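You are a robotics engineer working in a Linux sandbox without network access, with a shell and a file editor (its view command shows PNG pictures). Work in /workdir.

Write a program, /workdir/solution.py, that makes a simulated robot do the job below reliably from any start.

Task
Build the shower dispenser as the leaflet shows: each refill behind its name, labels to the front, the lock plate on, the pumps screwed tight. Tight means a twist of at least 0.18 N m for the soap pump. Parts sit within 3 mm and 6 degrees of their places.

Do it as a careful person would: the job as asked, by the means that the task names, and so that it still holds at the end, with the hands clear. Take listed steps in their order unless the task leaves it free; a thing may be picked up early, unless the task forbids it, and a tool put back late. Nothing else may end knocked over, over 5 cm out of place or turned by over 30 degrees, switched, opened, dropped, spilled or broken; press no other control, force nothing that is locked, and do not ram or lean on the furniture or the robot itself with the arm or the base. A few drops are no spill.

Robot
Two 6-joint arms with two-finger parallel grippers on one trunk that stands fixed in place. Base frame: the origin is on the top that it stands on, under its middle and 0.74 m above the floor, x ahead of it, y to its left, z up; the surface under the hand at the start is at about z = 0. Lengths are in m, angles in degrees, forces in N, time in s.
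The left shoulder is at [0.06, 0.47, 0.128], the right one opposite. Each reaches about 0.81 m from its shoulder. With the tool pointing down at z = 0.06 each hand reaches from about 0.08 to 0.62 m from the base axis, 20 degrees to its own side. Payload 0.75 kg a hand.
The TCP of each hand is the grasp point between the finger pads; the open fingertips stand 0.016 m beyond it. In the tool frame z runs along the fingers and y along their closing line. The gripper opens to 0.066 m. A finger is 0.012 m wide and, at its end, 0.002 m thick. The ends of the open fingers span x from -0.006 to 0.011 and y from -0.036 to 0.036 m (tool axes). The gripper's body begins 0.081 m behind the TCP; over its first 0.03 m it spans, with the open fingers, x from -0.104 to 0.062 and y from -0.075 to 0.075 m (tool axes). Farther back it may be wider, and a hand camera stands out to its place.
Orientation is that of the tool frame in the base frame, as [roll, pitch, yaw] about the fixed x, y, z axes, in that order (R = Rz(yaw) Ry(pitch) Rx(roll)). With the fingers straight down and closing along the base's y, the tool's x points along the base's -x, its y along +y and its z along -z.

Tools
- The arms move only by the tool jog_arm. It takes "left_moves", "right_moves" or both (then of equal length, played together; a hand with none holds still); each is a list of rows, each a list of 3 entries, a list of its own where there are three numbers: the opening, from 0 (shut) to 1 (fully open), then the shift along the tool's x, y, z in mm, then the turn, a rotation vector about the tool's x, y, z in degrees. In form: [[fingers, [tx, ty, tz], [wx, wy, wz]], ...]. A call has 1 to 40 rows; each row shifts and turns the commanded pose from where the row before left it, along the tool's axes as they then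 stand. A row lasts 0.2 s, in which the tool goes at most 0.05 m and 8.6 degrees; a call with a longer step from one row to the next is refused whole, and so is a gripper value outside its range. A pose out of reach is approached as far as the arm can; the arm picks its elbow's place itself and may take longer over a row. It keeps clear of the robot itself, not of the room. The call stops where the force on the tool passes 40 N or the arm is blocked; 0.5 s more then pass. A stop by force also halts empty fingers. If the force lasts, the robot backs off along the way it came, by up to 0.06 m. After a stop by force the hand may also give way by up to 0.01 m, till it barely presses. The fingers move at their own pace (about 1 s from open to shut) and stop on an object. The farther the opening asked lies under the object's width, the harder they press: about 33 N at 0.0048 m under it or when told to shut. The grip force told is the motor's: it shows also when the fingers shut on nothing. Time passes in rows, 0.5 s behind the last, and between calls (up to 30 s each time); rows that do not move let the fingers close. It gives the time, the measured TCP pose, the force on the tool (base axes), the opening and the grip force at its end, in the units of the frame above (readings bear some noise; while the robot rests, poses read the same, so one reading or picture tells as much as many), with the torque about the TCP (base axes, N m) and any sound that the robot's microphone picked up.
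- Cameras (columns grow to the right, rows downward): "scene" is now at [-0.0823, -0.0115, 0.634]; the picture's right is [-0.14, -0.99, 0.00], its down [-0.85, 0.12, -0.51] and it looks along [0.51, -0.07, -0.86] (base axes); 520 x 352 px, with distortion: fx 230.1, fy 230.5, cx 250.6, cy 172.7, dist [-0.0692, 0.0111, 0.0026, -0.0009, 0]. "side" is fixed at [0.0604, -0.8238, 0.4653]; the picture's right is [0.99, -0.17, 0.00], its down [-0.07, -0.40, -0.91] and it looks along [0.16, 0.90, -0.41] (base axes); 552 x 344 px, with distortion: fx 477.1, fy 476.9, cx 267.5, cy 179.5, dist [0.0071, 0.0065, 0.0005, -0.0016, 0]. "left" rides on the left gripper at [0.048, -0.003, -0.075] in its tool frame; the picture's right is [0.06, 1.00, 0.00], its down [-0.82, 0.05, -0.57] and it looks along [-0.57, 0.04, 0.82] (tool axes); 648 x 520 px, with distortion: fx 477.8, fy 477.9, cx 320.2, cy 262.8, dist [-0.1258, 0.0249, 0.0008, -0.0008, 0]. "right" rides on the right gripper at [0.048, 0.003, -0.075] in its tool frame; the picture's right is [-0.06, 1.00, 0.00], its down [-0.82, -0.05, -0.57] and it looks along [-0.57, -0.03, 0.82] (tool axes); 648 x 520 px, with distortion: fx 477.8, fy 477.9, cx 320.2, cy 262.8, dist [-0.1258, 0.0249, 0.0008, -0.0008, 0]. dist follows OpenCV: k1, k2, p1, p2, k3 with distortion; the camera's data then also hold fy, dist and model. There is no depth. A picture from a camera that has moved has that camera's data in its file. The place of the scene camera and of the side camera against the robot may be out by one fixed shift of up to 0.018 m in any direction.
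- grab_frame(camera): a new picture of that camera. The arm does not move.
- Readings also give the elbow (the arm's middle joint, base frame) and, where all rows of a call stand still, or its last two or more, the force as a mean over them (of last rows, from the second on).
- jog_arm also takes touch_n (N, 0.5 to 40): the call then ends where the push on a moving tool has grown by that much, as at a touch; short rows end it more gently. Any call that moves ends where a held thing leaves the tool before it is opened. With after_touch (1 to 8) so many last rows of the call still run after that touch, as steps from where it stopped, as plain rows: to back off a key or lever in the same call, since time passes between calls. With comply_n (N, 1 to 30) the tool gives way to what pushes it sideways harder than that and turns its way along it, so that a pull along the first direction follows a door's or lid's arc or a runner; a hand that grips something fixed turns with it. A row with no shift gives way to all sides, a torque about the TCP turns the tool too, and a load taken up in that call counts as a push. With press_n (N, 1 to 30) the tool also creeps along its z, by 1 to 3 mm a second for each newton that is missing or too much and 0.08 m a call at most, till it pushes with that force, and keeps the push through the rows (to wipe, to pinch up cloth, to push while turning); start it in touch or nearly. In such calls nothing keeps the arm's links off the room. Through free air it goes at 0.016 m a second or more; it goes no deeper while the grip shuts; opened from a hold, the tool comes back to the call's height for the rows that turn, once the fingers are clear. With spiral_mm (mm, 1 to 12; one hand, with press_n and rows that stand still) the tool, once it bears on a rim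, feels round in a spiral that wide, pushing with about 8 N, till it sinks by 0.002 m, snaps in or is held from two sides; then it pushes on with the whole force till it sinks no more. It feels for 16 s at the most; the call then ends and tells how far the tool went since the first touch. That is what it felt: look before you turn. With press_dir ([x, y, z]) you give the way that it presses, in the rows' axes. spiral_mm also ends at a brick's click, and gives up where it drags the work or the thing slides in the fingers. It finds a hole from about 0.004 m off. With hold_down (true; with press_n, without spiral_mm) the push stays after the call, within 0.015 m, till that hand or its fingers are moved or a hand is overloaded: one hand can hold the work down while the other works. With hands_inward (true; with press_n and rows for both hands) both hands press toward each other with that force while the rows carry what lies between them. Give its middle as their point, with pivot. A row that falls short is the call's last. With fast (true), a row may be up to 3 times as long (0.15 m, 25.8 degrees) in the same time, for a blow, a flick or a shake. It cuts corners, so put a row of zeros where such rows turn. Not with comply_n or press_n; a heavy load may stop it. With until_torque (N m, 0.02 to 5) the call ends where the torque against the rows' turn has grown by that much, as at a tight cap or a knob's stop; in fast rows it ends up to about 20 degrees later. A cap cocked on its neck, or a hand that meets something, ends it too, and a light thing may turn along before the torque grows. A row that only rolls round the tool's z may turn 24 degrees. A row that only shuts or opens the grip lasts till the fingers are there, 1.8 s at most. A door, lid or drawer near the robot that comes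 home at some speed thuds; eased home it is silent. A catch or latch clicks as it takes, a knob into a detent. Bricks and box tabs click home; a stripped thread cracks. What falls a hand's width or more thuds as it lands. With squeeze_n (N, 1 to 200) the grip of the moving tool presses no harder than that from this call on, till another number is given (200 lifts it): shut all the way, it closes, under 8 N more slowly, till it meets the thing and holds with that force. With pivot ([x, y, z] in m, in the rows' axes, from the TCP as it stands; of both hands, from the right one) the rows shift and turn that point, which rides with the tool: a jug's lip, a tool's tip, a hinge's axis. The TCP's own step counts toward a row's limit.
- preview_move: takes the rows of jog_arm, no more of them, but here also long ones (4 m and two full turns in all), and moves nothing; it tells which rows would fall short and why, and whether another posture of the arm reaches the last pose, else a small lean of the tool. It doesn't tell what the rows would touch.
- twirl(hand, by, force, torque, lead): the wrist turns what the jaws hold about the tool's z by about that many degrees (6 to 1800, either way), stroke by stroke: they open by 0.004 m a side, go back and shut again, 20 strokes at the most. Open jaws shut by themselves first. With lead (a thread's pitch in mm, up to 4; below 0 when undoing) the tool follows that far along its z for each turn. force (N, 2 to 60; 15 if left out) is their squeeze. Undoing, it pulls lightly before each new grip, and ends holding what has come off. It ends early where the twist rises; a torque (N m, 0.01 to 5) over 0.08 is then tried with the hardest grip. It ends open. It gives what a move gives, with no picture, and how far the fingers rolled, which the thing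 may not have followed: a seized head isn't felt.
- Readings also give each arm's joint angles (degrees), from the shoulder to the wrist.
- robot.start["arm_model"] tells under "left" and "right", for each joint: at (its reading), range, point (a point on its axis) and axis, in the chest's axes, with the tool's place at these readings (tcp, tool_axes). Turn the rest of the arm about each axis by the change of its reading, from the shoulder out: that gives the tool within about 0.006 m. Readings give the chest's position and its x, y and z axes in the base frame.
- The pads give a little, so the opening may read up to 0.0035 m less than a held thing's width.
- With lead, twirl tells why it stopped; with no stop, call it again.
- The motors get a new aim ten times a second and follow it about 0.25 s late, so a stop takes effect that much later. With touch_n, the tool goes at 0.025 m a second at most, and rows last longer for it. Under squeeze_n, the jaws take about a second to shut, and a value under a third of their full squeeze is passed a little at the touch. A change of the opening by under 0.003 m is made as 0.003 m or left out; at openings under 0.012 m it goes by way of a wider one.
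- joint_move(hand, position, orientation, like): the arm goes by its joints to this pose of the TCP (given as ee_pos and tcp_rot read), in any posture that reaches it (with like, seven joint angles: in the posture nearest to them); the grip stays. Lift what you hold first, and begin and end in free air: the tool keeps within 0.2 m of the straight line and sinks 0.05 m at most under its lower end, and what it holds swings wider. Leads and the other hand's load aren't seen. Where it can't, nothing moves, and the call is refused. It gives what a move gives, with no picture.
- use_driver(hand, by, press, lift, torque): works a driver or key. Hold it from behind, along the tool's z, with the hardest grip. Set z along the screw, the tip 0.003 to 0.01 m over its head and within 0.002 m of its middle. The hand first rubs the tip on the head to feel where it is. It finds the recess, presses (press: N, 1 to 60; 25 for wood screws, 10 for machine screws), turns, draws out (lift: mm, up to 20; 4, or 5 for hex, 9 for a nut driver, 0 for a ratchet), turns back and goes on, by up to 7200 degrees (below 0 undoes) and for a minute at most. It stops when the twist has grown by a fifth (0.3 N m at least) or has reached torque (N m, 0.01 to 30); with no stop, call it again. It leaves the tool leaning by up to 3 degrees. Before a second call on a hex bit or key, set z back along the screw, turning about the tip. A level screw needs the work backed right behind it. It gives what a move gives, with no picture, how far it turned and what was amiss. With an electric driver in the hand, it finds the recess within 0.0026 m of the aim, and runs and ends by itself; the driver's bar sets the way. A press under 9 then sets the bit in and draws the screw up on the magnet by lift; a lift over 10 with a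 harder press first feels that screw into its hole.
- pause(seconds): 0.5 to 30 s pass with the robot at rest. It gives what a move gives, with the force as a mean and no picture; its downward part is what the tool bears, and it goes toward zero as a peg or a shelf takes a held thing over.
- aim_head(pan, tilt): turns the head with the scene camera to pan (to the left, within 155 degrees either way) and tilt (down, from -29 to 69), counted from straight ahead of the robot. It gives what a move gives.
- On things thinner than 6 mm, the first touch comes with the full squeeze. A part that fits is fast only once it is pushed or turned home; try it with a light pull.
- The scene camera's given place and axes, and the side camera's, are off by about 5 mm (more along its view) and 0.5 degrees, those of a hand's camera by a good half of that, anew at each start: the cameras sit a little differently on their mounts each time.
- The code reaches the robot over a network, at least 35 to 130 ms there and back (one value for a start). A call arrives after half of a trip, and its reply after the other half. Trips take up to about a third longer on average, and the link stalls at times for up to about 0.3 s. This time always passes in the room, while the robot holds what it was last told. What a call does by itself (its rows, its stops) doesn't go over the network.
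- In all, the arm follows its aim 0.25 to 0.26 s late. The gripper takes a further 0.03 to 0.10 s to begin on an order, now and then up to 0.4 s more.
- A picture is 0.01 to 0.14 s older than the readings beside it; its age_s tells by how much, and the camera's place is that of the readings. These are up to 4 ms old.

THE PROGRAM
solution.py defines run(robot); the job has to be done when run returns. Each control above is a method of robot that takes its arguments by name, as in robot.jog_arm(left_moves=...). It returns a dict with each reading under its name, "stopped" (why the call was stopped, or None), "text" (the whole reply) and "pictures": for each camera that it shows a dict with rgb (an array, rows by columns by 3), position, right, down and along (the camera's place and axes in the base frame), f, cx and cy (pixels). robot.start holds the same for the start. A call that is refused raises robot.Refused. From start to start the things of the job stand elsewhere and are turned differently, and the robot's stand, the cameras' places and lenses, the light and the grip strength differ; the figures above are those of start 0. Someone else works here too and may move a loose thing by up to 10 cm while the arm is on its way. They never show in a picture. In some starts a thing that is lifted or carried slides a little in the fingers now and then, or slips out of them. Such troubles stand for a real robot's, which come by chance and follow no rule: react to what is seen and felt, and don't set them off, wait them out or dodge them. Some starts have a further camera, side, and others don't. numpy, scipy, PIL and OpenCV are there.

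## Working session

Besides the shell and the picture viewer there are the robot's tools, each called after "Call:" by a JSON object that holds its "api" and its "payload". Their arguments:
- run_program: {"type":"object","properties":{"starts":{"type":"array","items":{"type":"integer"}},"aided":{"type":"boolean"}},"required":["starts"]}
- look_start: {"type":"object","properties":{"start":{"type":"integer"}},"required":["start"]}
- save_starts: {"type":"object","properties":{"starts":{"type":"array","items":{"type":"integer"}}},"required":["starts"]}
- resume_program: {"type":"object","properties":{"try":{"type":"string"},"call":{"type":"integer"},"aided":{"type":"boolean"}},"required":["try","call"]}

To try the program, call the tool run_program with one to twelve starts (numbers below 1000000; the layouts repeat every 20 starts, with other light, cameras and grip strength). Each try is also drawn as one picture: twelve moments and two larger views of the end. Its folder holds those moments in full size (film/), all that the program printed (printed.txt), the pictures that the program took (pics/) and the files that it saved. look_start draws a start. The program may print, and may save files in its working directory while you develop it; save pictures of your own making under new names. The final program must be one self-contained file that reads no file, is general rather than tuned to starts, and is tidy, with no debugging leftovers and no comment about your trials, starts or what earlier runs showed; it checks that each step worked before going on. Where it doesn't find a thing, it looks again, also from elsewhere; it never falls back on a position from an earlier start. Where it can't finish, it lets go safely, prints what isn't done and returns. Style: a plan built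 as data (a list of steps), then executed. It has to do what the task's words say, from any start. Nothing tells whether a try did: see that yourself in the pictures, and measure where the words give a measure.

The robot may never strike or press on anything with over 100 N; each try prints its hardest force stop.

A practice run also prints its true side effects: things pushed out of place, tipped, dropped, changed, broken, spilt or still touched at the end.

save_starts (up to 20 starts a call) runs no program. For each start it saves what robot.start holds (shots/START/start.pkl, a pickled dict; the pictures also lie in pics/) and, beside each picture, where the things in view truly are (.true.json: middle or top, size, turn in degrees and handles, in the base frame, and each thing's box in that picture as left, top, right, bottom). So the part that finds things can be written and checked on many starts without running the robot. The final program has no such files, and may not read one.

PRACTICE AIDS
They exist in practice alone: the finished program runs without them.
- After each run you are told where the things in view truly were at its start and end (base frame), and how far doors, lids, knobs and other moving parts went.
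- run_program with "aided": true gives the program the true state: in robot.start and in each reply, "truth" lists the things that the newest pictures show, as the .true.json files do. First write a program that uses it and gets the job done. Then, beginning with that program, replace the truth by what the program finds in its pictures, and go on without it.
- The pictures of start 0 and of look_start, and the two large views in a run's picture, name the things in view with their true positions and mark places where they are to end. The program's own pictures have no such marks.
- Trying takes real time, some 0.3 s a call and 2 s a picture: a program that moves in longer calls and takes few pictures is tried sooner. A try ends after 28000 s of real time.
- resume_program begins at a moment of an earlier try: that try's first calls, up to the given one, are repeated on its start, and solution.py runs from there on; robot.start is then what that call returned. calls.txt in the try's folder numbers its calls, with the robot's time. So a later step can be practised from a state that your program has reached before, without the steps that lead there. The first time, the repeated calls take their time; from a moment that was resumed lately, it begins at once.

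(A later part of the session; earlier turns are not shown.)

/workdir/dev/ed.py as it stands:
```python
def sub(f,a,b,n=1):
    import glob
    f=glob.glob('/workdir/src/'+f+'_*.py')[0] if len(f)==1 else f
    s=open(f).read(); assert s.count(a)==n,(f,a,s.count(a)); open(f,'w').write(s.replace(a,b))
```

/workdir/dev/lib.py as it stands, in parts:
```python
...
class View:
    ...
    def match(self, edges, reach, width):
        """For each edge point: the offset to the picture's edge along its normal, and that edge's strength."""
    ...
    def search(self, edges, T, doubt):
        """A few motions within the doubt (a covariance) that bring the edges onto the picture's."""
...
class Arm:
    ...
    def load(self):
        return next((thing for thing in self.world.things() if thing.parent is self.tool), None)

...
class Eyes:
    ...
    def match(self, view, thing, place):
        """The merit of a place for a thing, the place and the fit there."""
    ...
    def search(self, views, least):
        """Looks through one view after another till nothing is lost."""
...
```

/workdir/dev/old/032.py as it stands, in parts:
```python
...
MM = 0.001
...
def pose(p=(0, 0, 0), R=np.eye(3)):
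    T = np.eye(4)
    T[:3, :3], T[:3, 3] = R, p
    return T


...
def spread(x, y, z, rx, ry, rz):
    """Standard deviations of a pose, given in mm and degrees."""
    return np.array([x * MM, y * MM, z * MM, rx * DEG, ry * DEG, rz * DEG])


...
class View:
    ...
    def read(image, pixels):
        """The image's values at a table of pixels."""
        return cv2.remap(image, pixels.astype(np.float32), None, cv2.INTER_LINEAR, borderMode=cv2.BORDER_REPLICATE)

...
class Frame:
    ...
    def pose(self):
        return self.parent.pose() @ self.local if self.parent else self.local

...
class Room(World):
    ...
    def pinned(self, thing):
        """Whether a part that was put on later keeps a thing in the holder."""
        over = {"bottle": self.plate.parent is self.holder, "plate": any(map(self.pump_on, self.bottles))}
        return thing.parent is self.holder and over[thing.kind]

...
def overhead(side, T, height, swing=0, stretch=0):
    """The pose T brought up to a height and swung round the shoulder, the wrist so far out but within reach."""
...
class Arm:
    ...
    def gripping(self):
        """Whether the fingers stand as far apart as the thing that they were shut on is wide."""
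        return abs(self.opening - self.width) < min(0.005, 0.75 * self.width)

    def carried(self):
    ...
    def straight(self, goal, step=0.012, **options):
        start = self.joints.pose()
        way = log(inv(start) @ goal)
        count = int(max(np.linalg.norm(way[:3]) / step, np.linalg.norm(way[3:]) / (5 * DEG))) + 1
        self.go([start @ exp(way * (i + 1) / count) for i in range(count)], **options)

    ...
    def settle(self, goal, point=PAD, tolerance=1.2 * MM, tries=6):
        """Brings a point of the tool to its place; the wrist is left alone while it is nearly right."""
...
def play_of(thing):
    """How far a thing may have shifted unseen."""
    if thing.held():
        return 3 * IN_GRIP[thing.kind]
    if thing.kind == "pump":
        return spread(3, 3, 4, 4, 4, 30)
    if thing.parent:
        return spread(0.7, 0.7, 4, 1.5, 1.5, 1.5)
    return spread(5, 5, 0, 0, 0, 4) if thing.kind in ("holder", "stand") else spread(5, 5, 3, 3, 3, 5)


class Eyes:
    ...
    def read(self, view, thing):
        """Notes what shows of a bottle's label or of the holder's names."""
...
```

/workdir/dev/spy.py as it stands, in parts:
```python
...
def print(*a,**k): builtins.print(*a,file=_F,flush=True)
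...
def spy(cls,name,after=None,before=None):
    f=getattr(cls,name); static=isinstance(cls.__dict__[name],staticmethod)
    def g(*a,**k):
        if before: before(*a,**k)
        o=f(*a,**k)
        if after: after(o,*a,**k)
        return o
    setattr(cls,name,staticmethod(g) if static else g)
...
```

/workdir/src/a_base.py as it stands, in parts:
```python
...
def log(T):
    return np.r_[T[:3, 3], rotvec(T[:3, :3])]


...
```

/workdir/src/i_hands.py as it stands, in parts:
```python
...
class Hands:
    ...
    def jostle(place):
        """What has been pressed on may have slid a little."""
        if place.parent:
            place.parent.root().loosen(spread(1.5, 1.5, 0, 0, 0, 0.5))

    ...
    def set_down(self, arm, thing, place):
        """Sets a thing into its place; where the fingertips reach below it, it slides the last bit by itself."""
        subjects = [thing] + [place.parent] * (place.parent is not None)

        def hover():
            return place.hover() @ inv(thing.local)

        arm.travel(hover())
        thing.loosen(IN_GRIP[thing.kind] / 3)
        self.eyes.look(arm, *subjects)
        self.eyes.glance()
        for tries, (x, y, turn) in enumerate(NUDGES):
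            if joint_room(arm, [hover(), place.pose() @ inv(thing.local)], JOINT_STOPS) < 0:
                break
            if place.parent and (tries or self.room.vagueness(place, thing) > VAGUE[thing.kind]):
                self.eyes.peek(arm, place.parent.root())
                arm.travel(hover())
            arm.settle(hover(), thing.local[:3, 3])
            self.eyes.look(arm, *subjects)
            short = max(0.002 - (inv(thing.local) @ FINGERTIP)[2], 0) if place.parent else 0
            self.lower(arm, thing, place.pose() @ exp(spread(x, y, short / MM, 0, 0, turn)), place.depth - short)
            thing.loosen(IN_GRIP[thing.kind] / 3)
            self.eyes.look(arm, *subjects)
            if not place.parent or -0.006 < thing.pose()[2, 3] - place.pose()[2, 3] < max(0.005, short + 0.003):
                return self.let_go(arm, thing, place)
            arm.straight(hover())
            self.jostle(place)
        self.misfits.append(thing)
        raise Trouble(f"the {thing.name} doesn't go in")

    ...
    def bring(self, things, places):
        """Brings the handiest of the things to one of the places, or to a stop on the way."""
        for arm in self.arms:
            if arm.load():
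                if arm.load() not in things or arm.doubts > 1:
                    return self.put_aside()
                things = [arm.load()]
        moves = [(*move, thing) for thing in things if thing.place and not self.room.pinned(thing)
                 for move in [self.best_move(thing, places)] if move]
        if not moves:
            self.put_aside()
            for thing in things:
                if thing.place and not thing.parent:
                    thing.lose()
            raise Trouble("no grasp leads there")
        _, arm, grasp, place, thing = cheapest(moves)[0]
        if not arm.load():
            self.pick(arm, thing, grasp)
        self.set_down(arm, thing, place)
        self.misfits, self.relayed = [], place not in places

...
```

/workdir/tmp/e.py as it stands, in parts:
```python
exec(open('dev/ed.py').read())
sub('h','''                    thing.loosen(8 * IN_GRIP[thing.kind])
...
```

```bash
cd /workdir; cat > tmp/st3.py <<'E'
import glob,pickle
n=0
for f in sorted(glob.glob('runs/0[23][0-9]_start*/log.pkl')):
    if int(f[5:8])<24: continue
    L=pickle.load(open(f,'rb'))
    for s in ('left','right'):
        seq=[(i,k,o) for i,(nm,k,o) in enumerate(L) if nm=='jog_arm' and s+'_moves' in k and isinstance(o,dict) and s+'_opening' in o]
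        for a,(i,k,o) in enumerate(seq):
            if k[s+'_moves'][0][0]==0 and o[s+'_opening']>0.004:
                n+=1
                if o[s+'_finger_force']<22:
                    print(f[5:17],s,i,o[s+'_opening'],o[s+'_finger_force'],'z',o[s+'_ee_pos'][2],'prev',seq[a-1][2][s+'_opening'],(o['stopped'] or '')[:70],'| next',[(q[1][s+'_moves'][0][0]>0,q[2][s+'_opening'],q[2][s+'_finger_force']) for q in seq[a+1:a+3]])
print(n)
E
python tmp/st3.py
```

```text
024_start10/ left 46 0.0478 20.8 z 0.0832 prev 0.0659  | next [(False, 0.0478, 20.8), (False, 0.0478, 21.3)]
024_start10/ left 47 0.0478 20.8 z 0.111 prev 0.0478  | next [(False, 0.0478, 21.3), (False, 0.0478, 21.0)]
024_start10/ left 49 0.0478 21.3 z 0.2156 prev 0.0478  | next [(False, 0.0478, 21.0), (False, 0.0478, 21.2)]
024_start10/ left 50 0.0478 21.0 z 0.2115 prev 0.0478  | next [(False, 0.0478, 21.2), (False, 0.0478, 20.7)]
024_start10/ left 51 0.0478 21.2 z 0.1364 prev 0.0478  | next [(False, 0.0478, 20.7), (False, 0.0478, 20.8)]
024_start10/ left 54 0.0478 20.7 z 0.1319 prev 0.0478  | next [(False, 0.0478, 20.8), (False, 0.0478, 21.1)]
024_start10/ left 55 0.0478 20.8 z 0.1326 prev 0.0478  | next [(False, 0.0478, 21.1), (False, 0.0478, 20.7)]
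024_start10/ left 56 0.0478 21.1 z 0.1343 prev 0.0478  | next [(False, 0.0478, 20.7), (False, 0.0478, 21.1)]
024_start10/ left 58 0.0478 20.7 z 0.129 prev 0.0478  | next [(False, 0.0478, 21.1), (False, 0.0478, 21.2)]
024_start10/ left 59 0.0478 21.1 z 0.1275 prev 0.0478  | next [(False, 0.0478, 21.2), (False, 0.0478, 21.6)]
024_start10/ left 60 0.0478 21.2 z 0.1261 prev 0.0478  | next [(False, 0.0478, 21.6), (False, 0.0478, 20.8)]
024_start10/ left 61 0.0478 21.6 z 0.126 prev 0.0478  | next [(False, 0.0478, 20.8), (False, 0.0478, 21.4)]
024_start10/ left 62 0.0478 20.8 z 0.1254 prev 0.0478  | next [(False, 0.0478, 21.4), (False, 0.0478, 20.9)]
024_start10/ left 63 0.0478 21.4 z 0.1175 prev 0.0478  | next [(False, 0.0478, 20.9), (False, 0.0478, 21.3)]
024_start10/ left 64 0.0478 20.9 z 0.1151 prev 0.0478  | next [(False, 0.0478, 21.3), (False, 0.0478, 21.0)]
024_start10/ left 65 0.0478 21.3 z 0.1124 prev 0.0478  | next [(False, 0.0478, 21.0), (False, 0.0478, 20.9)]
024_start10/ left 66 0.0478 21.0 z 0.1059 prev 0.0478  | next [(False, 0.0478, 20.9), (False, 0.0478, 21.1)]
024_start10/ left 67 0.0478 20.9 z 0.104 prev 0.0478  | next [(False, 0.0478, 21.1), (False, 0.0478, 20.9)]
024_start10/ left 68 0.0478 21.1 z 0.1017 prev 0.0478  | next [(False, 0.0478, 20.9), (False, 0.0478, 20.7)]
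024_start10/ left 69 0.0478 20.9 z 0.0978 prev 0.0478  | next [(False, 0.0478, 20.7), (False, 0.0478, 21.0)]
024_start10/ left 70 0.0478 20.7 z 0.0959 prev 0.0478  | next [(False, 0.0478, 21.0), (True, 0.0656, 0.0)]
024_start10/ left 71 0.0478 21.0 z 0.0959 prev 0.0478  | next [(True, 0.0656, 0.0), (True, 0.0656, 0.1)]
024_start10/ left 83 0.0478 20.6 z 0.0872 prev 0.0656  | next [(False, 0.0478, 21.0), (False, 0.0478, 21.3)]
024_start10/ left 84 0.0478 21.0 z 0.1171 prev 0.0478  | next [(False, 0.0478, 21.3), (False, 0.0478, 20.7)]
024_start10/ left 86 0.0478 21.3 z 0.1298 prev 0.0478  | next [(False, 0.0478, 20.7), (False, 0.0478, 21.1)]
024_start10/ left 88 0.0478 20.7 z 0.1595 prev 0.0478  | next [(False, 0.0478, 21.1), (False, 0.0478, 20.8)]
024_start10/ left 89 0.0478 21.1 z 0.2739 prev 0.0478  | next [(False, 0.0478, 20.8), (False, 0.0478, 20.6)]
024_start10/ left 90 0.0478 20.8 z 0.2845 prev 0.0478  | next [(False, 0.0478, 20.6), (False, 0.0478, 21.1)]
024_start10/ left 91 0.0478 20.6 z 0.2788 prev 0.0478  | next [(False, 0.0478, 21.1), (False, 0.0478, 20.9)]
024_start10/ left 92 0.0478 21.1 z 0.2736 prev 0.0478  | next [(False, 0.0478, 20.9), (False, 0.0478, 20.9)]
024_start10/ left 93 0.0478 20.9 z 0.1377 prev 0.0478  | next [(False, 0.0478, 20.9), (False, 0.0478, 21.4)]
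024_start10/ left 97 0.0478 20.9 z 0.1471 prev 0.0478  | next [(False, 0.0478, 21.4), (False, 0.0478, 20.5)]
024_start10/ left 98 0.0478 21.4 z 0.1485 prev 0.0478  | next [(False, 0.0478, 20.5), (False, 0.0478, 21.3)]
024_start10/ left 99 0.0478 20.5 z 0.1498 prev 0.0478  | next [(False, 0.0478, 21.3), (False, 0.0478, 21.2)]
024_start10/ left 101 0.0478 21.3 z 0.1887 prev 0.0478  | next [(False, 0.0478, 21.2), (False, 0.0478, 21.1)]
024_start10/ left 102 0.0478 21.2 z 0.1891 prev 0.0478  | next [(False, 0.0478, 21.1), (False, 0.0478, 20.7)]
024_start10/ left 103 0.0478 21.1 z 0.137 prev 0.0478  | next [(False, 0.0478, 20.7), (False, 0.0478, 21.5)]
024_start10/ left 104 0.0478 20.7 z 0.1359 prev 0.0478  | next [(False, 0.0478, 21.5), (False, 0.0478, 20.9)]
024_start10/ left 105 0.0478 21.5 z 0.1343 prev 0.0478  | next [(False, 0.0478, 20.9), (False, 0.0478, 20.0)]
024_start10/ left 106 0.0478 20.9 z 0.1324 prev 0.0478  | next [(False, 0.0478, 20.0), (False, 0.0478, 21.2)]
024_start10/ left 107 0.0478 20.0 z 0.1328 prev 0.0478  | next [(False, 0.0478, 21.2), (False, 0.0478, 21.5)]
024_start10/ left 108 0.0478 21.2 z 0.1329 prev 0.0478  | next [(False, 0.0478, 21.5), (False, 0.0478, 20.9)]
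024_start10/ left 109 0.0478 21.5 z 0.1333 prev 0.0478  | next [(False, 0.0478, 20.9), (False, 0.0478, 21.2)]
024_start10/ left 111 0.0478 20.9 z 0.1306 prev 0.0478  | next [(False, 0.0478, 21.2), (False, 0.0478, 20.4)]
024_start10/ left 112 0.0478 21.2 z 0.1269 prev 0.0478  | next [(False, 0.0478, 20.4), (False, 0.0478, 21.3)]
024_start10/ left 113 0.0478 20.4 z 0.125 prev 0.0478  | next [(False, 0.0478, 21.3), (False, 0.0478, 21.1)]
024_start10/ left 114 0.0478 21.3 z 0.122 prev 0.0478  | next [(False, 0.0478, 21.1), (False, 0.0478, 20.6)]
024_start10/ left 115 0.0478 21.1 z 0.1197 prev 0.0478  | next [(False, 0.0478, 20.6), (False, 0.0478, 21.2)]
024_start10/ left 116 0.0478 20.6 z 0.1163 prev 0.0478  | next [(False, 0.0478, 21.2), (False, 0.0478, 21.1)]
024_start10/ left 117 0.0478 21.2 z 0.1123 prev 0.0478  | next [(False, 0.0478, 21.1), (False, 0.0478, 21.3)]
024_start10/ left 118 0.0478 21.1 z 0.1048 prev 0.0478  | next [(False, 0.0478, 21.3), (False, 0.0478, 21.4)]
024_start10/ left 119 0.0478 21.3 z 0.0959 prev 0.0478  | next [(False, 0.0478, 21.4), (False, 0.0478, 21.5)]
024_start10/ left 120 0.0478 21.4 z 0.0947 prev 0.0478  | next [(False, 0.0478, 21.5), (True, 0.0656, 0.0)]
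024_start10/ left 121 0.0478 21.5 z 0.0946 prev 0.0478  | next [(True, 0.0656, 0.0), (True, 0.0656, 0.0)]
024_start10/ left 134 0.0478 21.0 z 0.0854 prev 0.0656  | next [(False, 0.0478, 20.7), (False, 0.0478, 21.2)]
024_start10/ left 135 0.0478 20.7 z 0.1114 prev 0.0478  | next [(False, 0.0478, 21.2), (False, 0.0478, 20.9)]
024_start10/ left 137 0.0478 21.2 z 0.3097 prev 0.0478  | next [(False, 0.0478, 20.9), (False, 0.0478, 20.9)]
024_start10/ left 138 0.0478 20.9 z 0.3087 prev 0.0478  | next [(False, 0.0478, 20.9), (False, 0.0478, 21.3)]
024_start10/ left 139 0.0478 20.9 z 0.1386 prev 0.0478  | next [(False, 0.0478, 21.3), (False, 0.0478, 21.2)]
024_start10/ left 143 0.0478 21.3 z 0.1684 prev 0.0478  | next [(False, 0.0478, 21.2), (False, 0.0478, 21.2)]
024_start10/ left 145 0.0478 21.2 z 0.1412 prev 0.0478  | next [(False, 0.0478, 21.2), (False, 0.0478, 21.1)]
024_start10/ left 146 0.0478 21.2 z 0.1392 prev 0.0478  | next [(False, 0.0478, 21.1), (False, 0.0478, 21.1)]
024_start10/ left 147 0.0478 21.1 z 0.1373 prev 0.0478  | next [(False, 0.0478, 21.1), (False, 0.0478, 21.1)]
024_start10/ left 149 0.0478 21.1 z 0.1315 prev 0.0478  | next [(False, 0.0478, 21.1), (False, 0.0478, 21.0)]
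024_start10/ left 150 0.0478 21.1 z 0.1267 prev 0.0478  | next [(False, 0.0478, 21.0), (False, 0.0478, 20.9)]
024_start10/ left 151 0.0478 21.0 z 0.1228 prev 0.0478  | next [(False, 0.0478, 20.9), (False, 0.0478, 20.6)]
024_start10/ left 152 0.0478 20.9 z 0.1204 prev 0.0478  | next [(False, 0.0478, 20.6), (False, 0.0478, 21.0)]
024_start10/ left 153 0.0478 20.6 z 0.1157 prev 0.0478  | next [(False, 0.0478, 21.0), (False, 0.0478, 21.2)]
024_start10/ left 154 0.0478 21.0 z 0.1099 prev 0.0478  | next [(False, 0.0478, 21.2), (False, 0.0478, 20.3)]
024_start10/ left 155 0.0478 21.2 z 0.103 prev 0.0478  | next [(False, 0.0478, 20.3), (False, 0.0478, 21.0)]
024_start10/ left 156 0.0478 20.3 z 0.0989 prev 0.0478  | next [(False, 0.0478, 21.0), (True, 0.0656, 0.1)]
024_start10/ left 157 0.0478 21.0 z 0.0987 prev 0.0478  | next [(True, 0.0656, 0.1), (True, 0.0656, 0.1)]
024_start10/ left 175 0.0416 21.2 z 0.0208 prev 0.0597  | next [(False, 0.0416, 21.1), (False, 0.0416, 20.9)]
024_start10/ left 176 0.0416 21.1 z 0.0445 prev 0.0416  | next [(False, 0.0416, 20.9), (False, 0.0416, 20.9)]
024_start10/ left 178 0.0416 20.9 z 0.1976 prev 0.0416  | next [(False, 0.0416, 20.9), (False, 0.0416, 21.2)]
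024_start10/ left 179 0.0416 20.9 z 0.1986 prev 0.0416  | next [(False, 0.0416, 21.2), (False, 0.0416, 21.0)]
024_start10/ left 180 0.0416 21.2 z 0.1571 prev 0.0416  | next [(False, 0.0416, 21.0), (False, 0.0416, 21.2)]
024_start10/ left 184 0.0416 21.0 z 0.1763 prev 0.0416  | next [(False, 0.0416, 21.2), (False, 0.0416, 21.0)]
024_start10/ left 186 0.0416 21.2 z 0.1596 prev 0.0416  | next [(False, 0.0416, 21.0), (False, 0.0416, 21.0)]
024_start10/ left 187 0.0416 21.0 z 0.1566 prev 0.0416  | next [(False, 0.0416, 21.0), (False, 0.0416, 21.0)]
024_start10/ left 188 0.0416 21.0 z 0.1512 prev 0.0416  | next [(False, 0.0416, 21.0), (False, 0.0416, 21.2)]
024_start10/ left 189 0.0416 21.0 z 0.1529 prev 0.0416  | next [(False, 0.0416, 21.2), (False, 0.0416, 20.9)]
024_start10/ left 190 0.0416 21.2 z 0.1576 prev 0.0416  | next [(False, 0.0416, 20.9), (False, 0.0416, 20.2)]
024_start10/ left 192 0.0416 20.9 z 0.1557 prev 0.0416  | next [(False, 0.0416, 20.2), (False, 0.0416, 21.3)]
024_start10/ left 193 0.0416 20.2 z 0.1538 prev 0.0416  | next [(False, 0.0416, 21.3), (False, 0.0416, 21.2)]
024_start10/ left 194 0.0416 21.3 z 0.1452 prev 0.0416  | next [(False, 0.0416, 21.2), (False, 0.0416, 20.7)]
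024_start10/ left 195 0.0416 21.2 z 0.1394 prev 0.0416  | next [(False, 0.0416, 20.7), (False, 0.0416, 20.3)]
024_start10/ left 196 0.0416 20.7 z 0.1338 prev 0.0416  | next [(False, 0.0416, 20.3), (False, 0.0416, 20.9)]
024_start10/ left 197 0.0416 20.3 z 0.1272 prev 0.0416  | next [(False, 0.0416, 20.9), (True, 0.0597, 0.1)]
024_start10/ left 198 0.0416 20.9 z 0.1267 prev 0.0416  | next [(True, 0.0597, 0.1), (True, 0.0597, 0.0)]
024_start10/ left 309 0.0297 21.5 z 0.1457 prev 0.0486  | next [(False, 0.0297, 20.9), (True, 0.0486, 0.0)]
024_start10/ left 310 0.0297 20.9 z 0.1432 prev 0.0297  | next [(True, 0.0486, 0.0), (True, 0.0486, 0.1)]
024_start10/ left 320 0.03 21.1 z 0.1452 prev 0.0486  | next [(False, 0.03, 21.2), (False, 0.03, 21.1)]
024_start10/ left 321 0.03 21.2 z 0.1428 prev 0.03  | next [(False, 0.03, 21.1), (True, 0.0489, 0.0)]
024_start10/ left 322 0.03 21.1 z 0.1425 prev 0.03  | next [(True, 0.0489, 0.0), (True, 0.0489, 0.0)]
024_start10/ left 334 0.03 20.6 z 0.1423 prev 0.0489  | next [(False, 0.03, 21.4), (True, 0.0489, 0.1)]
024_start10/ left 335 0.03 21.4 z 0.1412 prev 0.03  | next [(True, 0.0489, 0.1), (True, 0.0489, 0.0)]
024_start10/ left 345 0.0294 20.6 z 0.1405 prev 0.0489  | next [(False, 0.0294, 21.0), (False, 0.0294, 21.3)]
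024_start10/ left 346 0.0294 21.0 z 0.1405 prev 0.0294  | next [(False, 0.0294, 21.3), (False, 0.0294, 20.4)]
024_start10/ left 347 0.0294 21.3 z 0.1405 prev 0.0294  | next [(False, 0.0294, 20.4), (False, 0.0294, 20.9)]
024_start10/ left 348 0.0294 20.4 z 0.1405 prev 0.0294  | next [(False, 0.0294, 20.9), (False, 0.0294, 20.6)]
024_start10/ left 349 0.0294 20.9 z 0.1405 prev 0.0294  | next [(False, 0.0294, 20.6), (False, 0.0294, 20.6)]
024_start10/ left 350 0.0294 20.6 z 0.1404 prev 0.0294  | next [(False, 0.0294, 20.6), (False, 0.0294, 20.8)]
024_start10/ left 351 0.0294 20.6 z 0.1404 prev 0.0294  | next [(False, 0.0294, 20.8), (False, 0.0294, 20.7)]
024_start10/ left 352 0.0294 20.8 z 0.1404 prev 0.0294  | next [(False, 0.0294, 20.7), (False, 0.0294, 21.5)]
024_start10/ left 353 0.0294 20.7 z 0.1405 prev 0.0294  | next [(False, 0.0294, 21.5), (False, 0.0294, 21.2)]
024_start10/ left 354 0.0294 21.5 z 0.1404 prev 0.0294  | next [(False, 0.0294, 21.2), (False, 0.0294, 20.7)]
024_start10/ left 355 0.0294 21.2 z 0.1404 prev 0.0294  | next [(False, 0.0294, 20.7), (False, 0.0294, 21.2)]
024_start10/ left 356 0.0294 20.7 z 0.1404 prev 0.0294  | next [(False, 0.0294, 21.2), (False, 0.0294, 21.8)]
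024_start10/ left 357 0.0294 21.2 z 0.1404 prev 0.0294  | next [(False, 0.0294, 21.8), (False, 0.0294, 21.0)]
024_start10/ left 358 0.0294 21.8 z 0.1404 prev 0.0294  | next [(False, 0.0294, 21.0), (False, 0.0294, 21.5)]
024_start10/ left 359 0.0294 21.0 z 0.1403 prev 0.0294  | next [(False, 0.0294, 21.5), (False, 0.0294, 20.7)]
024_start10/ left 360 0.0294 21.5 z 0.1403 prev 0.0294  | next [(False, 0.0294, 20.7), (False, 0.0294, 20.4)]
024_start10/ left 361 0.0294 20.7 z 0.1403 prev 0.0294  | next [(False, 0.0294, 20.4), (False, 0.0294, 20.8)]
024_start10/ left 362 0.0294 20.4 z 0.1402 prev 0.0294  | next [(False, 0.0294, 20.8), (False, 0.0294, 21.2)]
024_start10/ left 363 0.0294 20.8 z 0.1403 prev 0.0294  | next [(False, 0.0294, 21.2), (True, 0.0483, 0.1)]
024_start10/ left 364 0.0294 21.2 z 0.1403 prev 0.0294  | next [(True, 0.0483, 0.1), (True, 0.0483, 0.1)]
024_start10/ right 214 0.03 20.6 z 0.107 prev 0.0489  | next [(False, 0.03, 21.4), (False, 0.03, 21.0)]
024_start10/ right 215 0.03 21.4 z 0.182 prev 0.03  | next [(False, 0.03, 21.0), (False, 0.03, 21.3)]
024_start10/ right 217 0.03 21.0 z 0.1854 prev 0.03  | next [(False, 0.03, 21.3), (False, 0.03, 21.3)]
024_start10/ right 220 0.03 21.3 z 0.1855 prev 0.03  | next [(False, 0.03, 21.3), (False, 0.03, 20.8)]
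024_start10/ right 221 0.03 21.3 z 0.1843 prev 0.03  | next [(False, 0.03, 20.8), (False, 0.03, 21.4)]
024_start10/ right 223 0.03 20.8 z 0.1793 prev 0.03  | next [(False, 0.03, 21.4), (False, 0.03, 21.2)]
024_start10/ right 224 0.03 21.4 z 0.1747 prev 0.03  | next [(False, 0.03, 21.2), (False, 0.03, 21.2)]
024_start10/ right 225 0.03 21.2 z 0.1702 prev 0.03  | next [(False, 0.03, 21.2), (False, 0.03, 21.4)]
024_start10/ right 226 0.03 21.2 z 0.1654 prev 0.03  | next [(False, 0.03, 21.4), (False, 0.03, 21.9)]
024_start10/ right 227 0.03 21.4 z 0.1605 prev 0.03  | next [(False, 0.03, 21.9), (False, 0.03, 21.3)]
024_start10/ right 228 0.03 21.9 z 0.1517 prev 0.03  | next [(False, 0.03, 21.3), (False, 0.03, 20.8)]
024_start10/ right 229 0.03 21.3 z 0.1361 prev 0.03  | next [(False, 0.03, 20.8), (False, 0.03, 21.4)]
024_start10/ right 230 0.03 20.8 z 0.1202 prev 0.03  | next [(False, 0.03, 21.4), (False, 0.03, 20.8)]
024_start10/ right 231 0.03 21.4 z 0.1109 prev 0.03  | next [(False, 0.03, 20.8), (False, 0.03, 20.8)]
024_start10/ right 232 0.03 20.8 z 0.1063 prev 0.03  | next [(False, 0.03, 20.8), (False, 0.03, 21.2)]
024_start10/ right 233 0.03 20.8 z 0.1027 prev 0.03  | next [(False, 0.03, 21.2), (False, 0.03, 21.0)]
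024_start10/ right 234 0.03 21.2 z 0.0994 prev 0.03  | next [(False, 0.03, 21.0), (False, 0.03, 20.7)]
024_start10/ right 236 0.03 21.0 z 0.1279 prev 0.03  | next [(False, 0.03, 20.7), (False, 0.03, 21.0)]
024_start10/ right 237 0.03 20.7 z 0.28 prev 0.03  | next [(False, 0.03, 21.0), (False, 0.03, 20.6)]
024_start10/ right 238 0.03 21.0 z 0.28 prev 0.03  | next [(False, 0.03, 20.6), (False, 0.03, 21.0)]
024_start10/ right 239 0.03 20.6 z 0.2807 prev 0.03  | next [(False, 0.03, 21.0), (False, 0.03, 21.4)]
024_start10/ right 240 0.03 21.0 z 0.1887 prev 0.03  | next [(False, 0.03, 21.4), (False, 0.03, 21.1)]
< truncated lines 140-2270 >
... 0.0475, 21.8), (False, 0.0475, 22.2)]
033_start209 left 64 0.0475 21.8 z 0.1251 prev 0.0475  | next [(False, 0.0475, 22.2), (False, 0.0475, 22.0)]
033_start209 left 72 0.0475 21.7 z 0.1015 prev 0.0475  | next [(False, 0.0475, 22.3), (True, 0.0656, 0.1)]
033_start209 left 87 0.0475 21.5 z 0.0866 prev 0.0656  | next [(False, 0.0475, 21.9), (False, 0.0475, 21.6)]
033_start209 left 88 0.0475 21.9 z 0.1139 prev 0.0475  | next [(False, 0.0475, 21.6), (False, 0.0475, 21.4)]
033_start209 left 90 0.0475 21.6 z 0.2569 prev 0.0475  | next [(False, 0.0475, 21.4), (False, 0.0475, 21.6)]
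033_start209 left 91 0.0475 21.4 z 0.2603 prev 0.0475  | next [(False, 0.0475, 21.6), (False, 0.0475, 21.7)]
033_start209 left 92 0.0475 21.6 z 0.1443 prev 0.0475  | next [(False, 0.0475, 21.7), (False, 0.0475, 21.5)]
033_start209 left 95 0.0475 21.7 z 0.1376 prev 0.0475  | next [(False, 0.0475, 21.5), (False, 0.0475, 21.8)]
033_start209 left 96 0.0475 21.5 z 0.1368 prev 0.0475  | next [(False, 0.0475, 21.8), (False, 0.0475, 21.8)]
033_start209 left 97 0.0475 21.8 z 0.1385 prev 0.0475  | next [(False, 0.0475, 21.8), (False, 0.0475, 21.5)]
033_start209 left 98 0.0475 21.8 z 0.1395 prev 0.0475  | next [(False, 0.0475, 21.5), (False, 0.0475, 21.6)]
033_start209 left 99 0.0475 21.5 z 0.1436 prev 0.0475  | next [(False, 0.0475, 21.6), (False, 0.0475, 22.1)]
033_start209 left 100 0.0475 21.6 z 0.144 prev 0.0475  | next [(False, 0.0475, 22.1), (False, 0.0475, 21.6)]
033_start209 left 103 0.0475 21.6 z 0.1379 prev 0.0475  | next [(False, 0.0475, 22.0), (False, 0.0475, 21.9)]
033_start209 left 105 0.0475 21.9 z 0.1291 prev 0.0475  | next [(False, 0.0475, 22.0), (False, 0.0475, 21.6)]
033_start209 left 107 0.0475 21.6 z 0.1195 prev 0.0475  | next [(False, 0.0475, 21.9), (False, 0.0475, 22.0)]
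033_start209 left 108 0.0475 21.9 z 0.112 prev 0.0475  | next [(False, 0.0475, 22.0), (False, 0.0475, 21.5)]
033_start209 left 110 0.0475 21.5 z 0.1012 prev 0.0475  | next [(False, 0.0475, 22.4), (True, 0.0656, 0.0)]
033_start209 left 126 0.0475 21.4 z 0.0848 prev 0.0656  | next [(False, 0.0475, 22.4), (False, 0.0475, 22.0)]
033_start209 left 130 0.0475 21.6 z 0.3083 prev 0.0475  | next [(False, 0.0475, 21.6), (False, 0.0475, 22.3)]
033_start209 left 131 0.0475 21.6 z 0.1388 prev 0.0475  | next [(False, 0.0475, 22.3), (False, 0.0475, 22.4)]
033_start209 left 137 0.0475 21.6 z 0.1748 prev 0.0475  | next [(False, 0.0475, 21.4), (False, 0.0475, 22.0)]
033_start209 left 139 0.0475 21.4 z 0.3486 prev 0.0475  | next [(False, 0.0475, 22.0), (False, 0.0475, 22.1)]
033_start209 left 142 0.0475 21.5 z 0.1381 prev 0.0475  | next [(False, 0.0475, 22.3), (False, 0.0475, 22.4)]
033_start209 left 149 0.0475 21.8 z 0.1338 prev 0.0475  | next [(False, 0.0475, 21.9), (False, 0.0475, 22.2)]
033_start209 left 150 0.0475 21.9 z 0.1294 prev 0.0475  | next [(False, 0.0475, 22.2), (False, 0.0475, 21.5)]
033_start209 left 152 0.0475 21.5 z 0.1223 prev 0.0475  | next [(False, 0.0475, 21.6), (False, 0.0475, 21.8)]
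033_start209 left 153 0.0475 21.6 z 0.1193 prev 0.0475  | next [(False, 0.0475, 21.8), (False, 0.0475, 21.3)]
033_start209 left 154 0.0475 21.8 z 0.1153 prev 0.0475  | next [(False, 0.0475, 21.3), (False, 0.0475, 21.8)]
033_start209 left 155 0.0475 21.3 z 0.1074 prev 0.0475  | next [(False, 0.0475, 21.8), (False, 0.0475, 22.1)]
033_start209 left 156 0.0475 21.8 z 0.0996 prev 0.0475  | next [(False, 0.0475, 22.1), (True, 0.0656, 0.1)]
033_start209 left 178 0.0392 21.8 z 0.0463 prev 0.0392  | next [(False, 0.0392, 22.1), (False, 0.0392, 21.4)]
033_start209 left 181 0.0392 21.4 z 0.1981 prev 0.0392  | next [(False, 0.0392, 21.4), (False, 0.0392, 21.7)]
033_start209 left 182 0.0392 21.4 z 0.1515 prev 0.0392  | next [(False, 0.0392, 21.7), (False, 0.0392, 22.2)]
033_start209 left 186 0.0392 21.7 z 0.1752 prev 0.0392  | next [(False, 0.0392, 22.2), (False, 0.0392, 22.5)]
033_start209 left 190 0.0392 21.5 z 0.1573 prev 0.0392  | next [(False, 0.0392, 22.3), (False, 0.0392, 21.9)]
033_start209 left 193 0.0392 21.9 z 0.1481 prev 0.0392  | next [(False, 0.0392, 22.0), (False, 0.0392, 22.2)]
033_start209 left 297 0.03 21.8 z 0.1489 prev 0.0494  | next [(False, 0.03, 22.4), (False, 0.03, 21.3)]
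033_start209 left 299 0.03 21.3 z 0.1465 prev 0.03  | next [(True, 0.0489, 0.0), (True, 0.0489, 0.0)]
033_start209 left 310 0.03 21.9 z 0.1475 prev 0.0489  | next [(False, 0.03, 21.6), (False, 0.03, 21.8)]
033_start209 left 311 0.03 21.6 z 0.1452 prev 0.03  | next [(False, 0.03, 21.8), (True, 0.0489, 0.0)]
033_start209 left 312 0.03 21.8 z 0.1448 prev 0.03  | next [(True, 0.0489, 0.0), (True, 0.0489, 0.1)]
033_start209 left 327 0.03 21.7 z 0.1423 prev 0.03  | next [(True, 0.0489, 0.1), (True, 0.0489, 0.0)]
033_start209 left 337 0.0297 21.8 z 0.1438 prev 0.0489  | next [(False, 0.0297, 22.7), (False, 0.0297, 21.9)]
033_start209 left 339 0.0297 21.9 z 0.1437 prev 0.0297  | next [(False, 0.0297, 21.7), (False, 0.0297, 22.1)]
033_start209 left 340 0.0297 21.7 z 0.1438 prev 0.0297  | next [(False, 0.0297, 22.1), (False, 0.0297, 21.8)]
033_start209 left 342 0.0297 21.8 z 0.1438 prev 0.0297  | next [(False, 0.0297, 22.2), (False, 0.0297, 22.4)]
033_start209 left 346 0.0297 21.5 z 0.1436 prev 0.0297  | next [(False, 0.0297, 22.2), (False, 0.0297, 22.0)]
033_start209 left 349 0.0297 21.4 z 0.1436 prev 0.0297  | next [(False, 0.0297, 22.5), (False, 0.0297, 22.5)]
033_start209 left 403 0.03 21.7 z 0.1498 prev 0.0486  | next [(False, 0.03, 22.1), (False, 0.03, 22.2)]
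033_start209 left 420 0.03 21.6 z 0.1453 prev 0.03  | next [(True, 0.0489, 0.2), (True, 0.0489, 0.1)]
033_start209 left 430 0.03 21.7 z 0.1444 prev 0.0489  | next [(False, 0.03, 21.8), (True, 0.0489, 0.0)]
033_start209 left 431 0.03 21.8 z 0.1433 prev 0.03  | next [(True, 0.0489, 0.0), (True, 0.0489, 0.1)]
033_start209 left 443 0.0297 21.6 z 0.1444 prev 0.0489  | next [(False, 0.0297, 22.1), (False, 0.0297, 22.0)]
033_start209 left 448 0.0297 21.8 z 0.1443 prev 0.0297  | next [(False, 0.0297, 22.1), (False, 0.0297, 22.2)]
033_start209 left 453 0.0297 21.7 z 0.1442 prev 0.0297  | next [(False, 0.0297, 21.8), (False, 0.0297, 21.7)]
033_start209 left 454 0.0297 21.8 z 0.1442 prev 0.0297  | next [(False, 0.0297, 21.7), (False, 0.0297, 21.9)]
033_start209 left 455 0.0297 21.7 z 0.1442 prev 0.0297  | next [(False, 0.0297, 21.9), (False, 0.0297, 21.8)]
033_start209 left 456 0.0297 21.9 z 0.1441 prev 0.0297  | next [(False, 0.0297, 21.8), (False, 0.0297, 22.4)]
033_start209 left 457 0.0297 21.8 z 0.1441 prev 0.0297  | next [(False, 0.0297, 22.4), (False, 0.0297, 21.9)]
033_start209 left 459 0.0297 21.9 z 0.144 prev 0.0297  | next [(False, 0.0297, 22.2), (False, 0.0297, 22.4)]
033_start209 left 471 0.0292 21.9 z 0.142 prev 0.0292  | next [(False, 0.0292, 22.4), (False, 0.0294, 22.0)]
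033_start209 left 475 0.0294 21.7 z 0.1421 prev 0.0294  | next [(False, 0.0297, 22.0), (True, 0.0486, 0.1)]
033_start209 right 221 0.0297 21.7 z 0.1051 prev 0.0489  | next [(False, 0.0297, 22.0), (False, 0.0297, 22.2)]
033_start209 right 225 0.0297 21.7 z 0.275 prev 0.0297  | next [(False, 0.0297, 22.4), (False, 0.0297, 22.4)]
033_start209 right 232 0.0297 21.7 z 0.2427 prev 0.0297  | next [(False, 0.0297, 22.3), (False, 0.0297, 21.9)]
033_start209 right 234 0.0297 21.9 z 0.2407 prev 0.0297  | next [(False, 0.0297, 21.9), (False, 0.0297, 21.7)]
033_start209 right 236 0.0297 21.9 z 0.2414 prev 0.0297  | next [(False, 0.0297, 21.7), (False, 0.0297, 21.6)]
033_start209 right 237 0.0297 21.7 z 0.2329 prev 0.0297  | next [(False, 0.0297, 21.6), (False, 0.0297, 22.6)]
033_start209 right 238 0.0297 21.6 z 0.2282 prev 0.0297  | next [(False, 0.0297, 22.6), (False, 0.0297, 22.4)]
033_start209 right 244 0.0297 21.7 z 0.2197 prev 0.0297  | next [(False, 0.0297, 22.3), (False, 0.0297, 21.8)]
033_start209 right 246 0.0297 21.8 z 0.2102 prev 0.0297  | next [(False, 0.0297, 21.7), (False, 0.0297, 22.1)]
033_start209 right 247 0.0297 21.7 z 0.2044 prev 0.0297  | next [(False, 0.0297, 22.1), (False, 0.0297, 21.6)]
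033_start209 right 249 0.0297 21.6 z 0.1832 prev 0.0297  | next [(False, 0.0297, 22.1), (False, 0.0297, 22.5)]
033_start209 right 254 0.0297 21.6 z 0.1571 prev 0.0297  | next [(False, 0.0297, 22.3), (False, 0.0297, 22.0)]
033_start209 right 257 0.0297 21.9 z 0.1516 prev 0.0297  | next [(False, 0.0297, 21.7), (False, 0.0297, 21.5)]
033_start209 right 258 0.0297 21.7 z 0.1517 prev 0.0297  | next [(False, 0.0297, 21.5), (False, 0.0297, 21.6)]
033_start209 right 259 0.0297 21.5 z 0.1515 prev 0.0297  | next [(False, 0.0297, 21.6), (False, 0.0297, 22.3)]
033_start209 right 260 0.0297 21.6 z 0.1513 prev 0.0297  | next [(False, 0.0297, 22.3), (False, 0.0297, 21.7)]
033_start209 right 264 0.0297 21.7 z 0.2728 prev 0.0297  | next [(False, 0.0297, 21.9), (False, 0.0297, 22.2)]
033_start209 right 266 0.0297 21.9 z 0.2395 prev 0.0297  | next [(False, 0.0297, 22.2), (False, 0.0297, 21.5)]
033_start209 right 269 0.0297 21.5 z 0.2412 prev 0.0297  | next [(False, 0.0297, 22.3), (False, 0.0297, 22.4)]
033_start209 right 274 0.0297 21.8 z 0.2125 prev 0.0297  | next [(False, 0.0297, 22.0), (False, 0.0297, 21.9)]
033_start209 right 276 0.0297 21.9 z 0.1869 prev 0.0297  | next [(False, 0.0297, 21.7), (False, 0.0297, 22.0)]
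033_start209 right 277 0.0297 21.7 z 0.1736 prev 0.0297  | next [(False, 0.0297, 22.0), (False, 0.0297, 21.7)]
033_start209 right 279 0.0297 21.7 z 0.1541 prev 0.0297  | next [(False, 0.0297, 21.6), (False, 0.0297, 21.5)]
033_start209 right 280 0.0297 21.6 z 0.1511 prev 0.0297  | next [(False, 0.0297, 21.5), (False, 0.0297, 22.2)]
033_start209 right 281 0.0297 21.5 z 0.1443 prev 0.0297  | next [(False, 0.0297, 22.2), (True, 0.0486, 0.1)]
033_start209 right 366 0.0294 21.9 z 0.1828 prev 0.0294  | next [(False, 0.0294, 21.9), (False, 0.0294, 21.6)]
033_start209 right 368 0.0294 21.9 z 0.277 prev 0.0294  | next [(False, 0.0294, 21.6), (False, 0.0294, 22.0)]
033_start209 right 369 0.0294 21.6 z 0.2789 prev 0.0294  | next [(False, 0.0294, 22.0), (False, 0.0294, 22.1)]
033_start209 right 374 0.0294 21.4 z 0.2378 prev 0.0294  | next [(False, 0.0294, 21.7), (False, 0.0294, 21.8)]
033_start209 right 376 0.0294 21.7 z 0.2349 prev 0.0294  | next [(False, 0.0294, 21.8), (False, 0.0294, 22.0)]
033_start209 right 377 0.0294 21.8 z 0.2334 prev 0.0294  | next [(False, 0.0294, 22.0), (False, 0.0294, 22.1)]
033_start209 right 382 0.0294 21.8 z 0.2085 prev 0.0294  | next [(False, 0.0294, 21.7), (False, 0.0294, 22.1)]
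033_start209 right 383 0.0294 21.7 z 0.1944 prev 0.0294  | next [(False, 0.0294, 22.1), (False, 0.0294, 22.0)]
033_start209 right 386 0.0294 21.8 z 0.1561 prev 0.0294  | next [(False, 0.0294, 21.6), (False, 0.0294, 21.8)]
033_start209 right 387 0.0294 21.6 z 0.1522 prev 0.0294  | next [(False, 0.0294, 21.8), (False, 0.0294, 21.6)]
033_start209 right 388 0.0294 21.8 z 0.1479 prev 0.0294  | next [(False, 0.0294, 21.6), (False, 0.0294, 21.2)]
033_start209 right 389 0.0294 21.6 z 0.146 prev 0.0294  | next [(False, 0.0294, 21.2), (True, 0.0483, 0.1)]
033_start209 right 390 0.0294 21.2 z 0.1459 prev 0.0294  | next [(True, 0.0483, 0.1), (True, 0.0483, 0.0)]
033_start209 right 491 0.03 21.7 z 0.1838 prev 0.03  | next [(False, 0.03, 22.2), (False, 0.03, 21.9)]
033_start209 right 494 0.03 21.9 z 0.2793 prev 0.03  | next [(False, 0.03, 22.1), (False, 0.03, 22.1)]
033_start209 right 500 0.03 21.8 z 0.2359 prev 0.03  | next [(False, 0.03, 21.6), (False, 0.03, 21.8)]
033_start209 right 501 0.03 21.6 z 0.2286 prev 0.03  | next [(False, 0.03, 21.8), (False, 0.03, 21.3)]
033_start209 right 502 0.03 21.8 z 0.2214 prev 0.03  | next [(False, 0.03, 21.3), (False, 0.03, 22.0)]
033_start209 right 503 0.03 21.3 z 0.2101 prev 0.03  | next [(False, 0.03, 22.0), (False, 0.03, 21.9)]
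033_start209 right 505 0.03 21.9 z 0.1734 prev 0.03  | next [(False, 0.03, 22.2), (False, 0.03, 22.0)]
033_start209 right 509 0.03 21.9 z 0.1554 prev 0.03  | next [(False, 0.03, 21.8), (False, 0.03, 21.8)]
033_start209 right 510 0.03 21.8 z 0.1551 prev 0.03  | next [(False, 0.03, 21.8), (False, 0.03, 22.0)]
033_start209 right 512 0.03 21.8 z 0.2431 prev 0.03  | next [(False, 0.03, 22.0), (False, 0.03, 21.6)]
033_start209 right 516 0.03 21.6 z 0.242 prev 0.03  | next [(False, 0.03, 21.7), (False, 0.03, 22.0)]
033_start209 right 518 0.03 21.7 z 0.2347 prev 0.03  | next [(False, 0.03, 22.0), (False, 0.03, 22.0)]
033_start209 right 521 0.03 21.8 z 0.2261 prev 0.03  | next [(False, 0.03, 22.4), (False, 0.03, 21.9)]
033_start209 right 523 0.03 21.9 z 0.2224 prev 0.03  | next [(False, 0.03, 21.8), (False, 0.03, 21.4)]
033_start209 right 524 0.03 21.8 z 0.2166 prev 0.03  | next [(False, 0.03, 21.4), (False, 0.03, 22.4)]
033_start209 right 525 0.03 21.4 z 0.2094 prev 0.03  | next [(False, 0.03, 22.4), (False, 0.03, 21.8)]
033_start209 right 527 0.03 21.8 z 0.1823 prev 0.03  | next [(False, 0.03, 22.1), (False, 0.03, 21.7)]
033_start209 right 529 0.03 21.7 z 0.1698 prev 0.03  | next [(False, 0.03, 21.8), (False, 0.03, 21.2)]
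033_start209 right 530 0.03 21.8 z 0.1649 prev 0.03  | next [(False, 0.03, 21.2), (False, 0.03, 21.9)]
033_start209 right 531 0.03 21.2 z 0.16 prev 0.03  | next [(False, 0.03, 21.9), (False, 0.03, 21.7)]
033_start209 right 532 0.03 21.9 z 0.1546 prev 0.03  | next [(False, 0.03, 21.7), (False, 0.0302, 21.6)]
033_start209 right 533 0.03 21.7 z 0.1515 prev 0.03  | next [(False, 0.0302, 21.6), (False, 0.0302, 21.8)]
033_start209 right 534 0.0302 21.6 z 0.1482 prev 0.03  | next [(False, 0.0302, 21.8), (True, 0.0491, 0.1)]
033_start209 right 535 0.0302 21.8 z 0.1482 prev 0.0302  | next [(True, 0.0491, 0.1), (True, 0.0491, 0.1)]
033_start209 right 547 0.0297 21.8 z 0.1424 prev 0.0297  | next [(True, 0.0486, 0.0), (True, 0.0486, 0.2)]
033_start209 right 559 0.03 21.9 z 0.1481 prev 0.0486  | next [(False, 0.03, 22.0), (False, 0.03, 22.1)]
033_start209 right 579 0.0294 21.8 z 0.1425 prev 0.0294  | next [(False, 0.0294, 22.4), (False, 0.0294, 21.6)]
033_start209 right 581 0.0294 21.6 z 0.1425 prev 0.0294  | next [(False, 0.0294, 21.8), (False, 0.0294, 21.9)]
033_start209 right 582 0.0294 21.8 z 0.1425 prev 0.0294  | next [(False, 0.0294, 21.9), (False, 0.0294, 21.9)]
033_start209 right 583 0.0294 21.9 z 0.1424 prev 0.0294  | next [(False, 0.0294, 21.9), (False, 0.0294, 22.1)]
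033_start209 right 584 0.0294 21.9 z 0.1424 prev 0.0294  | next [(False, 0.0294, 22.1), (False, 0.0294, 22.0)]
033_start209 right 589 0.0294 21.9 z 0.1424 prev 0.0294  | next [(True, 0.0489, 0.1), (True, 0.0489, 0.1)]
033_start209 right 598 0.0294 21.9 z 0.1422 prev 0.0294  | next [(False, 0.0294, 21.7), (False, 0.0297, 22.1)]
033_start209 right 599 0.0294 21.7 z 0.1422 prev 0.0294  | next [(False, 0.0297, 22.1), (False, 0.0297, 22.2)]
033_start209 right 602 0.03 21.8 z 0.1421 prev 0.0297  | next [(False, 0.03, 22.0), (True, 0.0489, 0.0)]
033_start216 left 128 0.0449 0.1 z 0.1139 prev 0.0475  | next [(False, 0.0201, 32.8), (False, 0.0201, 32.8)]
033_start216 left 274 0.0445 0.0 z 0.0972 prev 0.0475  | next [(False, 0.0, 25.9), (False, 0.0, 25.6)]
20100
```

```bash
cd /workdir; sed -i 's/<22:/<12:/' tmp/st3.py; python tmp/st3.py | cut -c1-200 | tail -25
```

```text
031_start172 left 119 0.0484 0.1 z 0.1136 prev 0.0475  | next [(False, 0.0205, 33.1), (True, 0.0385, 0.0)]
033_start216 left 128 0.0449 0.1 z 0.1139 prev 0.0475  | next [(False, 0.0201, 32.8), (False, 0.0201, 32.8)]
033_start216 left 274 0.0445 0.0 z 0.0972 prev 0.0475  | next [(False, 0.0, 25.9), (False, 0.0, 25.6)]
20100
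```

```bash
cd /workdir; export OMP_NUM_THREADS=1 OPENBLAS_NUM_THREADS=1; cp -r src tmp/src033; grep -n "START_PRESS" -A3 dev/old/032.py | head -20; cat > tmp/e1.py <<'E'
exec(open('dev/ed.py').read())
sub('h','''    if thing.parent:
        return spread(0.7, 0.7, 4, 1.5, 1.5, 1.5)
''','''    if thing.world.pinned(thing):
        return spread(0.7, 0.7, 0.3, 0.3, 0.3, 1.5)
    if thing.parent:
        return spread(0.7, 0.7, 4, 1.5, 1.5, 1.5)
''')
sub('g','''        """Whether the fingers stand as far apart as the thing that they were shut on is wide."""
        return abs(self.opening - self.width) < min(0.005, 0.75 * self.width)
''','''        """Whether the fingers press, and stand as far apart as the thing that they were shut on is wide."""
        pressing = self.reply[self.side + "_finger_force"] > 5
        return pressing and abs(self.opening - self.width) < min(0.005, 0.75 * self.width)
''')
sub('i','''                if arm.load():
                    arm.straight(overhead(arm.side, arm.pose(), arm.pose()[2, 3] + 0.03))
                else:
''','''                if arm.load():
                    with contextlib.suppress(Trouble):
                        arm.straight(overhead(arm.side, arm.pose(), arm.pose()[2, 3] + 0.03))
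                if not arm.load():
''')
sub('i','''            arm.straight(hover())
            self.jostle(place)
''','''            arm.straight(hover())
            arm.settle(hover(), thing.local[:3, 3], tolerance=2 * MM, tries=2)
            self.jostle(place)
''')
E
python tmp/e1.py; grep -n "before < 30" -B1 -A3 src/i_hands.py
```

```text
1863:START_PRESS = 0.003
1864-MOST_PUSH = 15
1865-TIGHT_TWIST, FIRM_TWIST = 0.18, 0.3
1866-NUDGES = ((0, 0, 0), (0, 0, 0), (1.5, 0, 0), (-1.5, 0, 0), (0, 1.5, 0.5), (0, -1.5, -0.5))
--
2098:            pressed = raised(start, -START_PRESS if before < 30 else 0)
2099-            arm.go([pressed] + [T for _, T in self.helix(pressed, turn, STROKE_STEP)], free=False, until_torque=0.3)
2100-        rolled = (15 - heading(arm.joints.pose() @ inv(start)) / DEG) % 360 - 15
2101-        followed = np.clip(ahead, rolled - OVERRUN, rolled) if last else rolled
240-        else:
241:            pressed, slow = (raised(start, -START_PRESS), min(CATCH_TURN, turn)) if before < 30 else (start, 0)
242-            way = self.helix(pressed, slow, 0.8) + [at for at in self.helix(pressed, turn, STROKE_STEP) if at[0] > slow]
243-            arm.go([T for _, T in way], free=False, until_torque=0.3)
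244-        rolled = (15 - heading(arm.joints.pose() @ inv(start)) / DEG) % 360 - 15
```

```bash
cd /workdir; cat > tmp/st4.py <<'E'
import glob,re,numpy as np
rows=[]
for f in sorted(glob.glob('runs/03[0-9]_start*/spy.txt')):
    T=open(f).read().split('\n')
    for i,l in enumerate(T):
        if 'STEP screw the' in l:
            seg=[]
            for m in T[i+1:]:
                if 'STEP' in m: break
                seg.append(m)
            st=[re.search(r"stroke \['(\w+)'\] now (-?\d+).*z (\S+) tight (\w+)",m) for m in seg]; st=[m for m in st if m]
            if not st or st[-1][4]!='True' or int(st[0][2])<100: continue
            s=[m for m in T[:i] if '  set [' in m][-1]; v=[float(x) for x in re.search(r'\[(.*)\]',s)[1].split()]
            see=re.search(r'\*pump \S+\{(\S+) (\S+) (\S+) (\S+) t(\d+)/(\d+)',seg[0])
            n=int(re.match(r'#(\d+)',seg[0])[1]); n2=int(re.match(r'#(\d+)',st[0].string)[1])
            rows.append((f[5:17],int(st[-1][2])-728,st[0][1],int(st[0][2]),v,see and see.groups(),n2-n))
for late in (False,True):
    R=[r for r in rows if (r[1]>7)==late]
    print(late,len(R),'left share',np.mean([r[2]=='left' for r in R]).round(2),'set z',np.mean([r[4][2] for r in R]).round(2),'true tilt',np.mean([float(r[5][5]) for r in R if r[5]]).round(2),'first',np.mean([r[3] for r in R]).round(0))
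print(sorted(r[1] for r in rows))
for run in ('030','031','032','033'): print(run,np.mean([r[1]>7 for r in rows if r[0][:3]==run]).round(2))
import collections
c=collections.defaultdict(list)
for r in rows: c[r[0]].append(r[1]>7)
print(collections.Counter(sum(v) for v in c.values()))
E
python tmp/st4.py
```

```text
False 109 left share 0.28 set z 1.37 true tilt 0.0 first 297.0
True 33 left share 0.42 set z 1.17 true tilt 0.0 first 278.0
[-6, -3, -3, -2, -2, -2, -2, -2, -2, -1, -1, -1, -1, -1, -1, -1, -1, -1, -1, -1, -1, -1, -1, -1, -1, -1, 0, 0, 0, 0, 0, 0, 0, 0, 0, 0, 0, 0, 0, 0, 0, 0, 0, 0, 0, 0, 0, 0, 0, 0, 0, 0, 0, 0, 0, 0, 0, 0, 0, 0, 0, 0, 0, 0, 0, 0, 0, 0, 0, 0, 0, 0, 0, 0, 0, 0, 0, 0, 0, 0, 0, 0, 0, 0, 0, 1, 1, 1, 1, 1, 1, 1, 1, 1, 1, 1, 1, 1, 1, 1, 1, 2, 2, 2, 2, 2, 2, 3, 4, 13, 15, 15, 15, 15, 15, 15, 15, 15, 16, 16, 16, 16, 17, 17, 17, 17, 17, 17, 18, 18, 18, 18, 19, 19, 20, 21, 34, 50, 57, 76, 118, 175]
030 0.37
031 0.28
032 0.11
033 0.17
Counter({0: 22, 1: 20, 2: 5, 3: 1})
```

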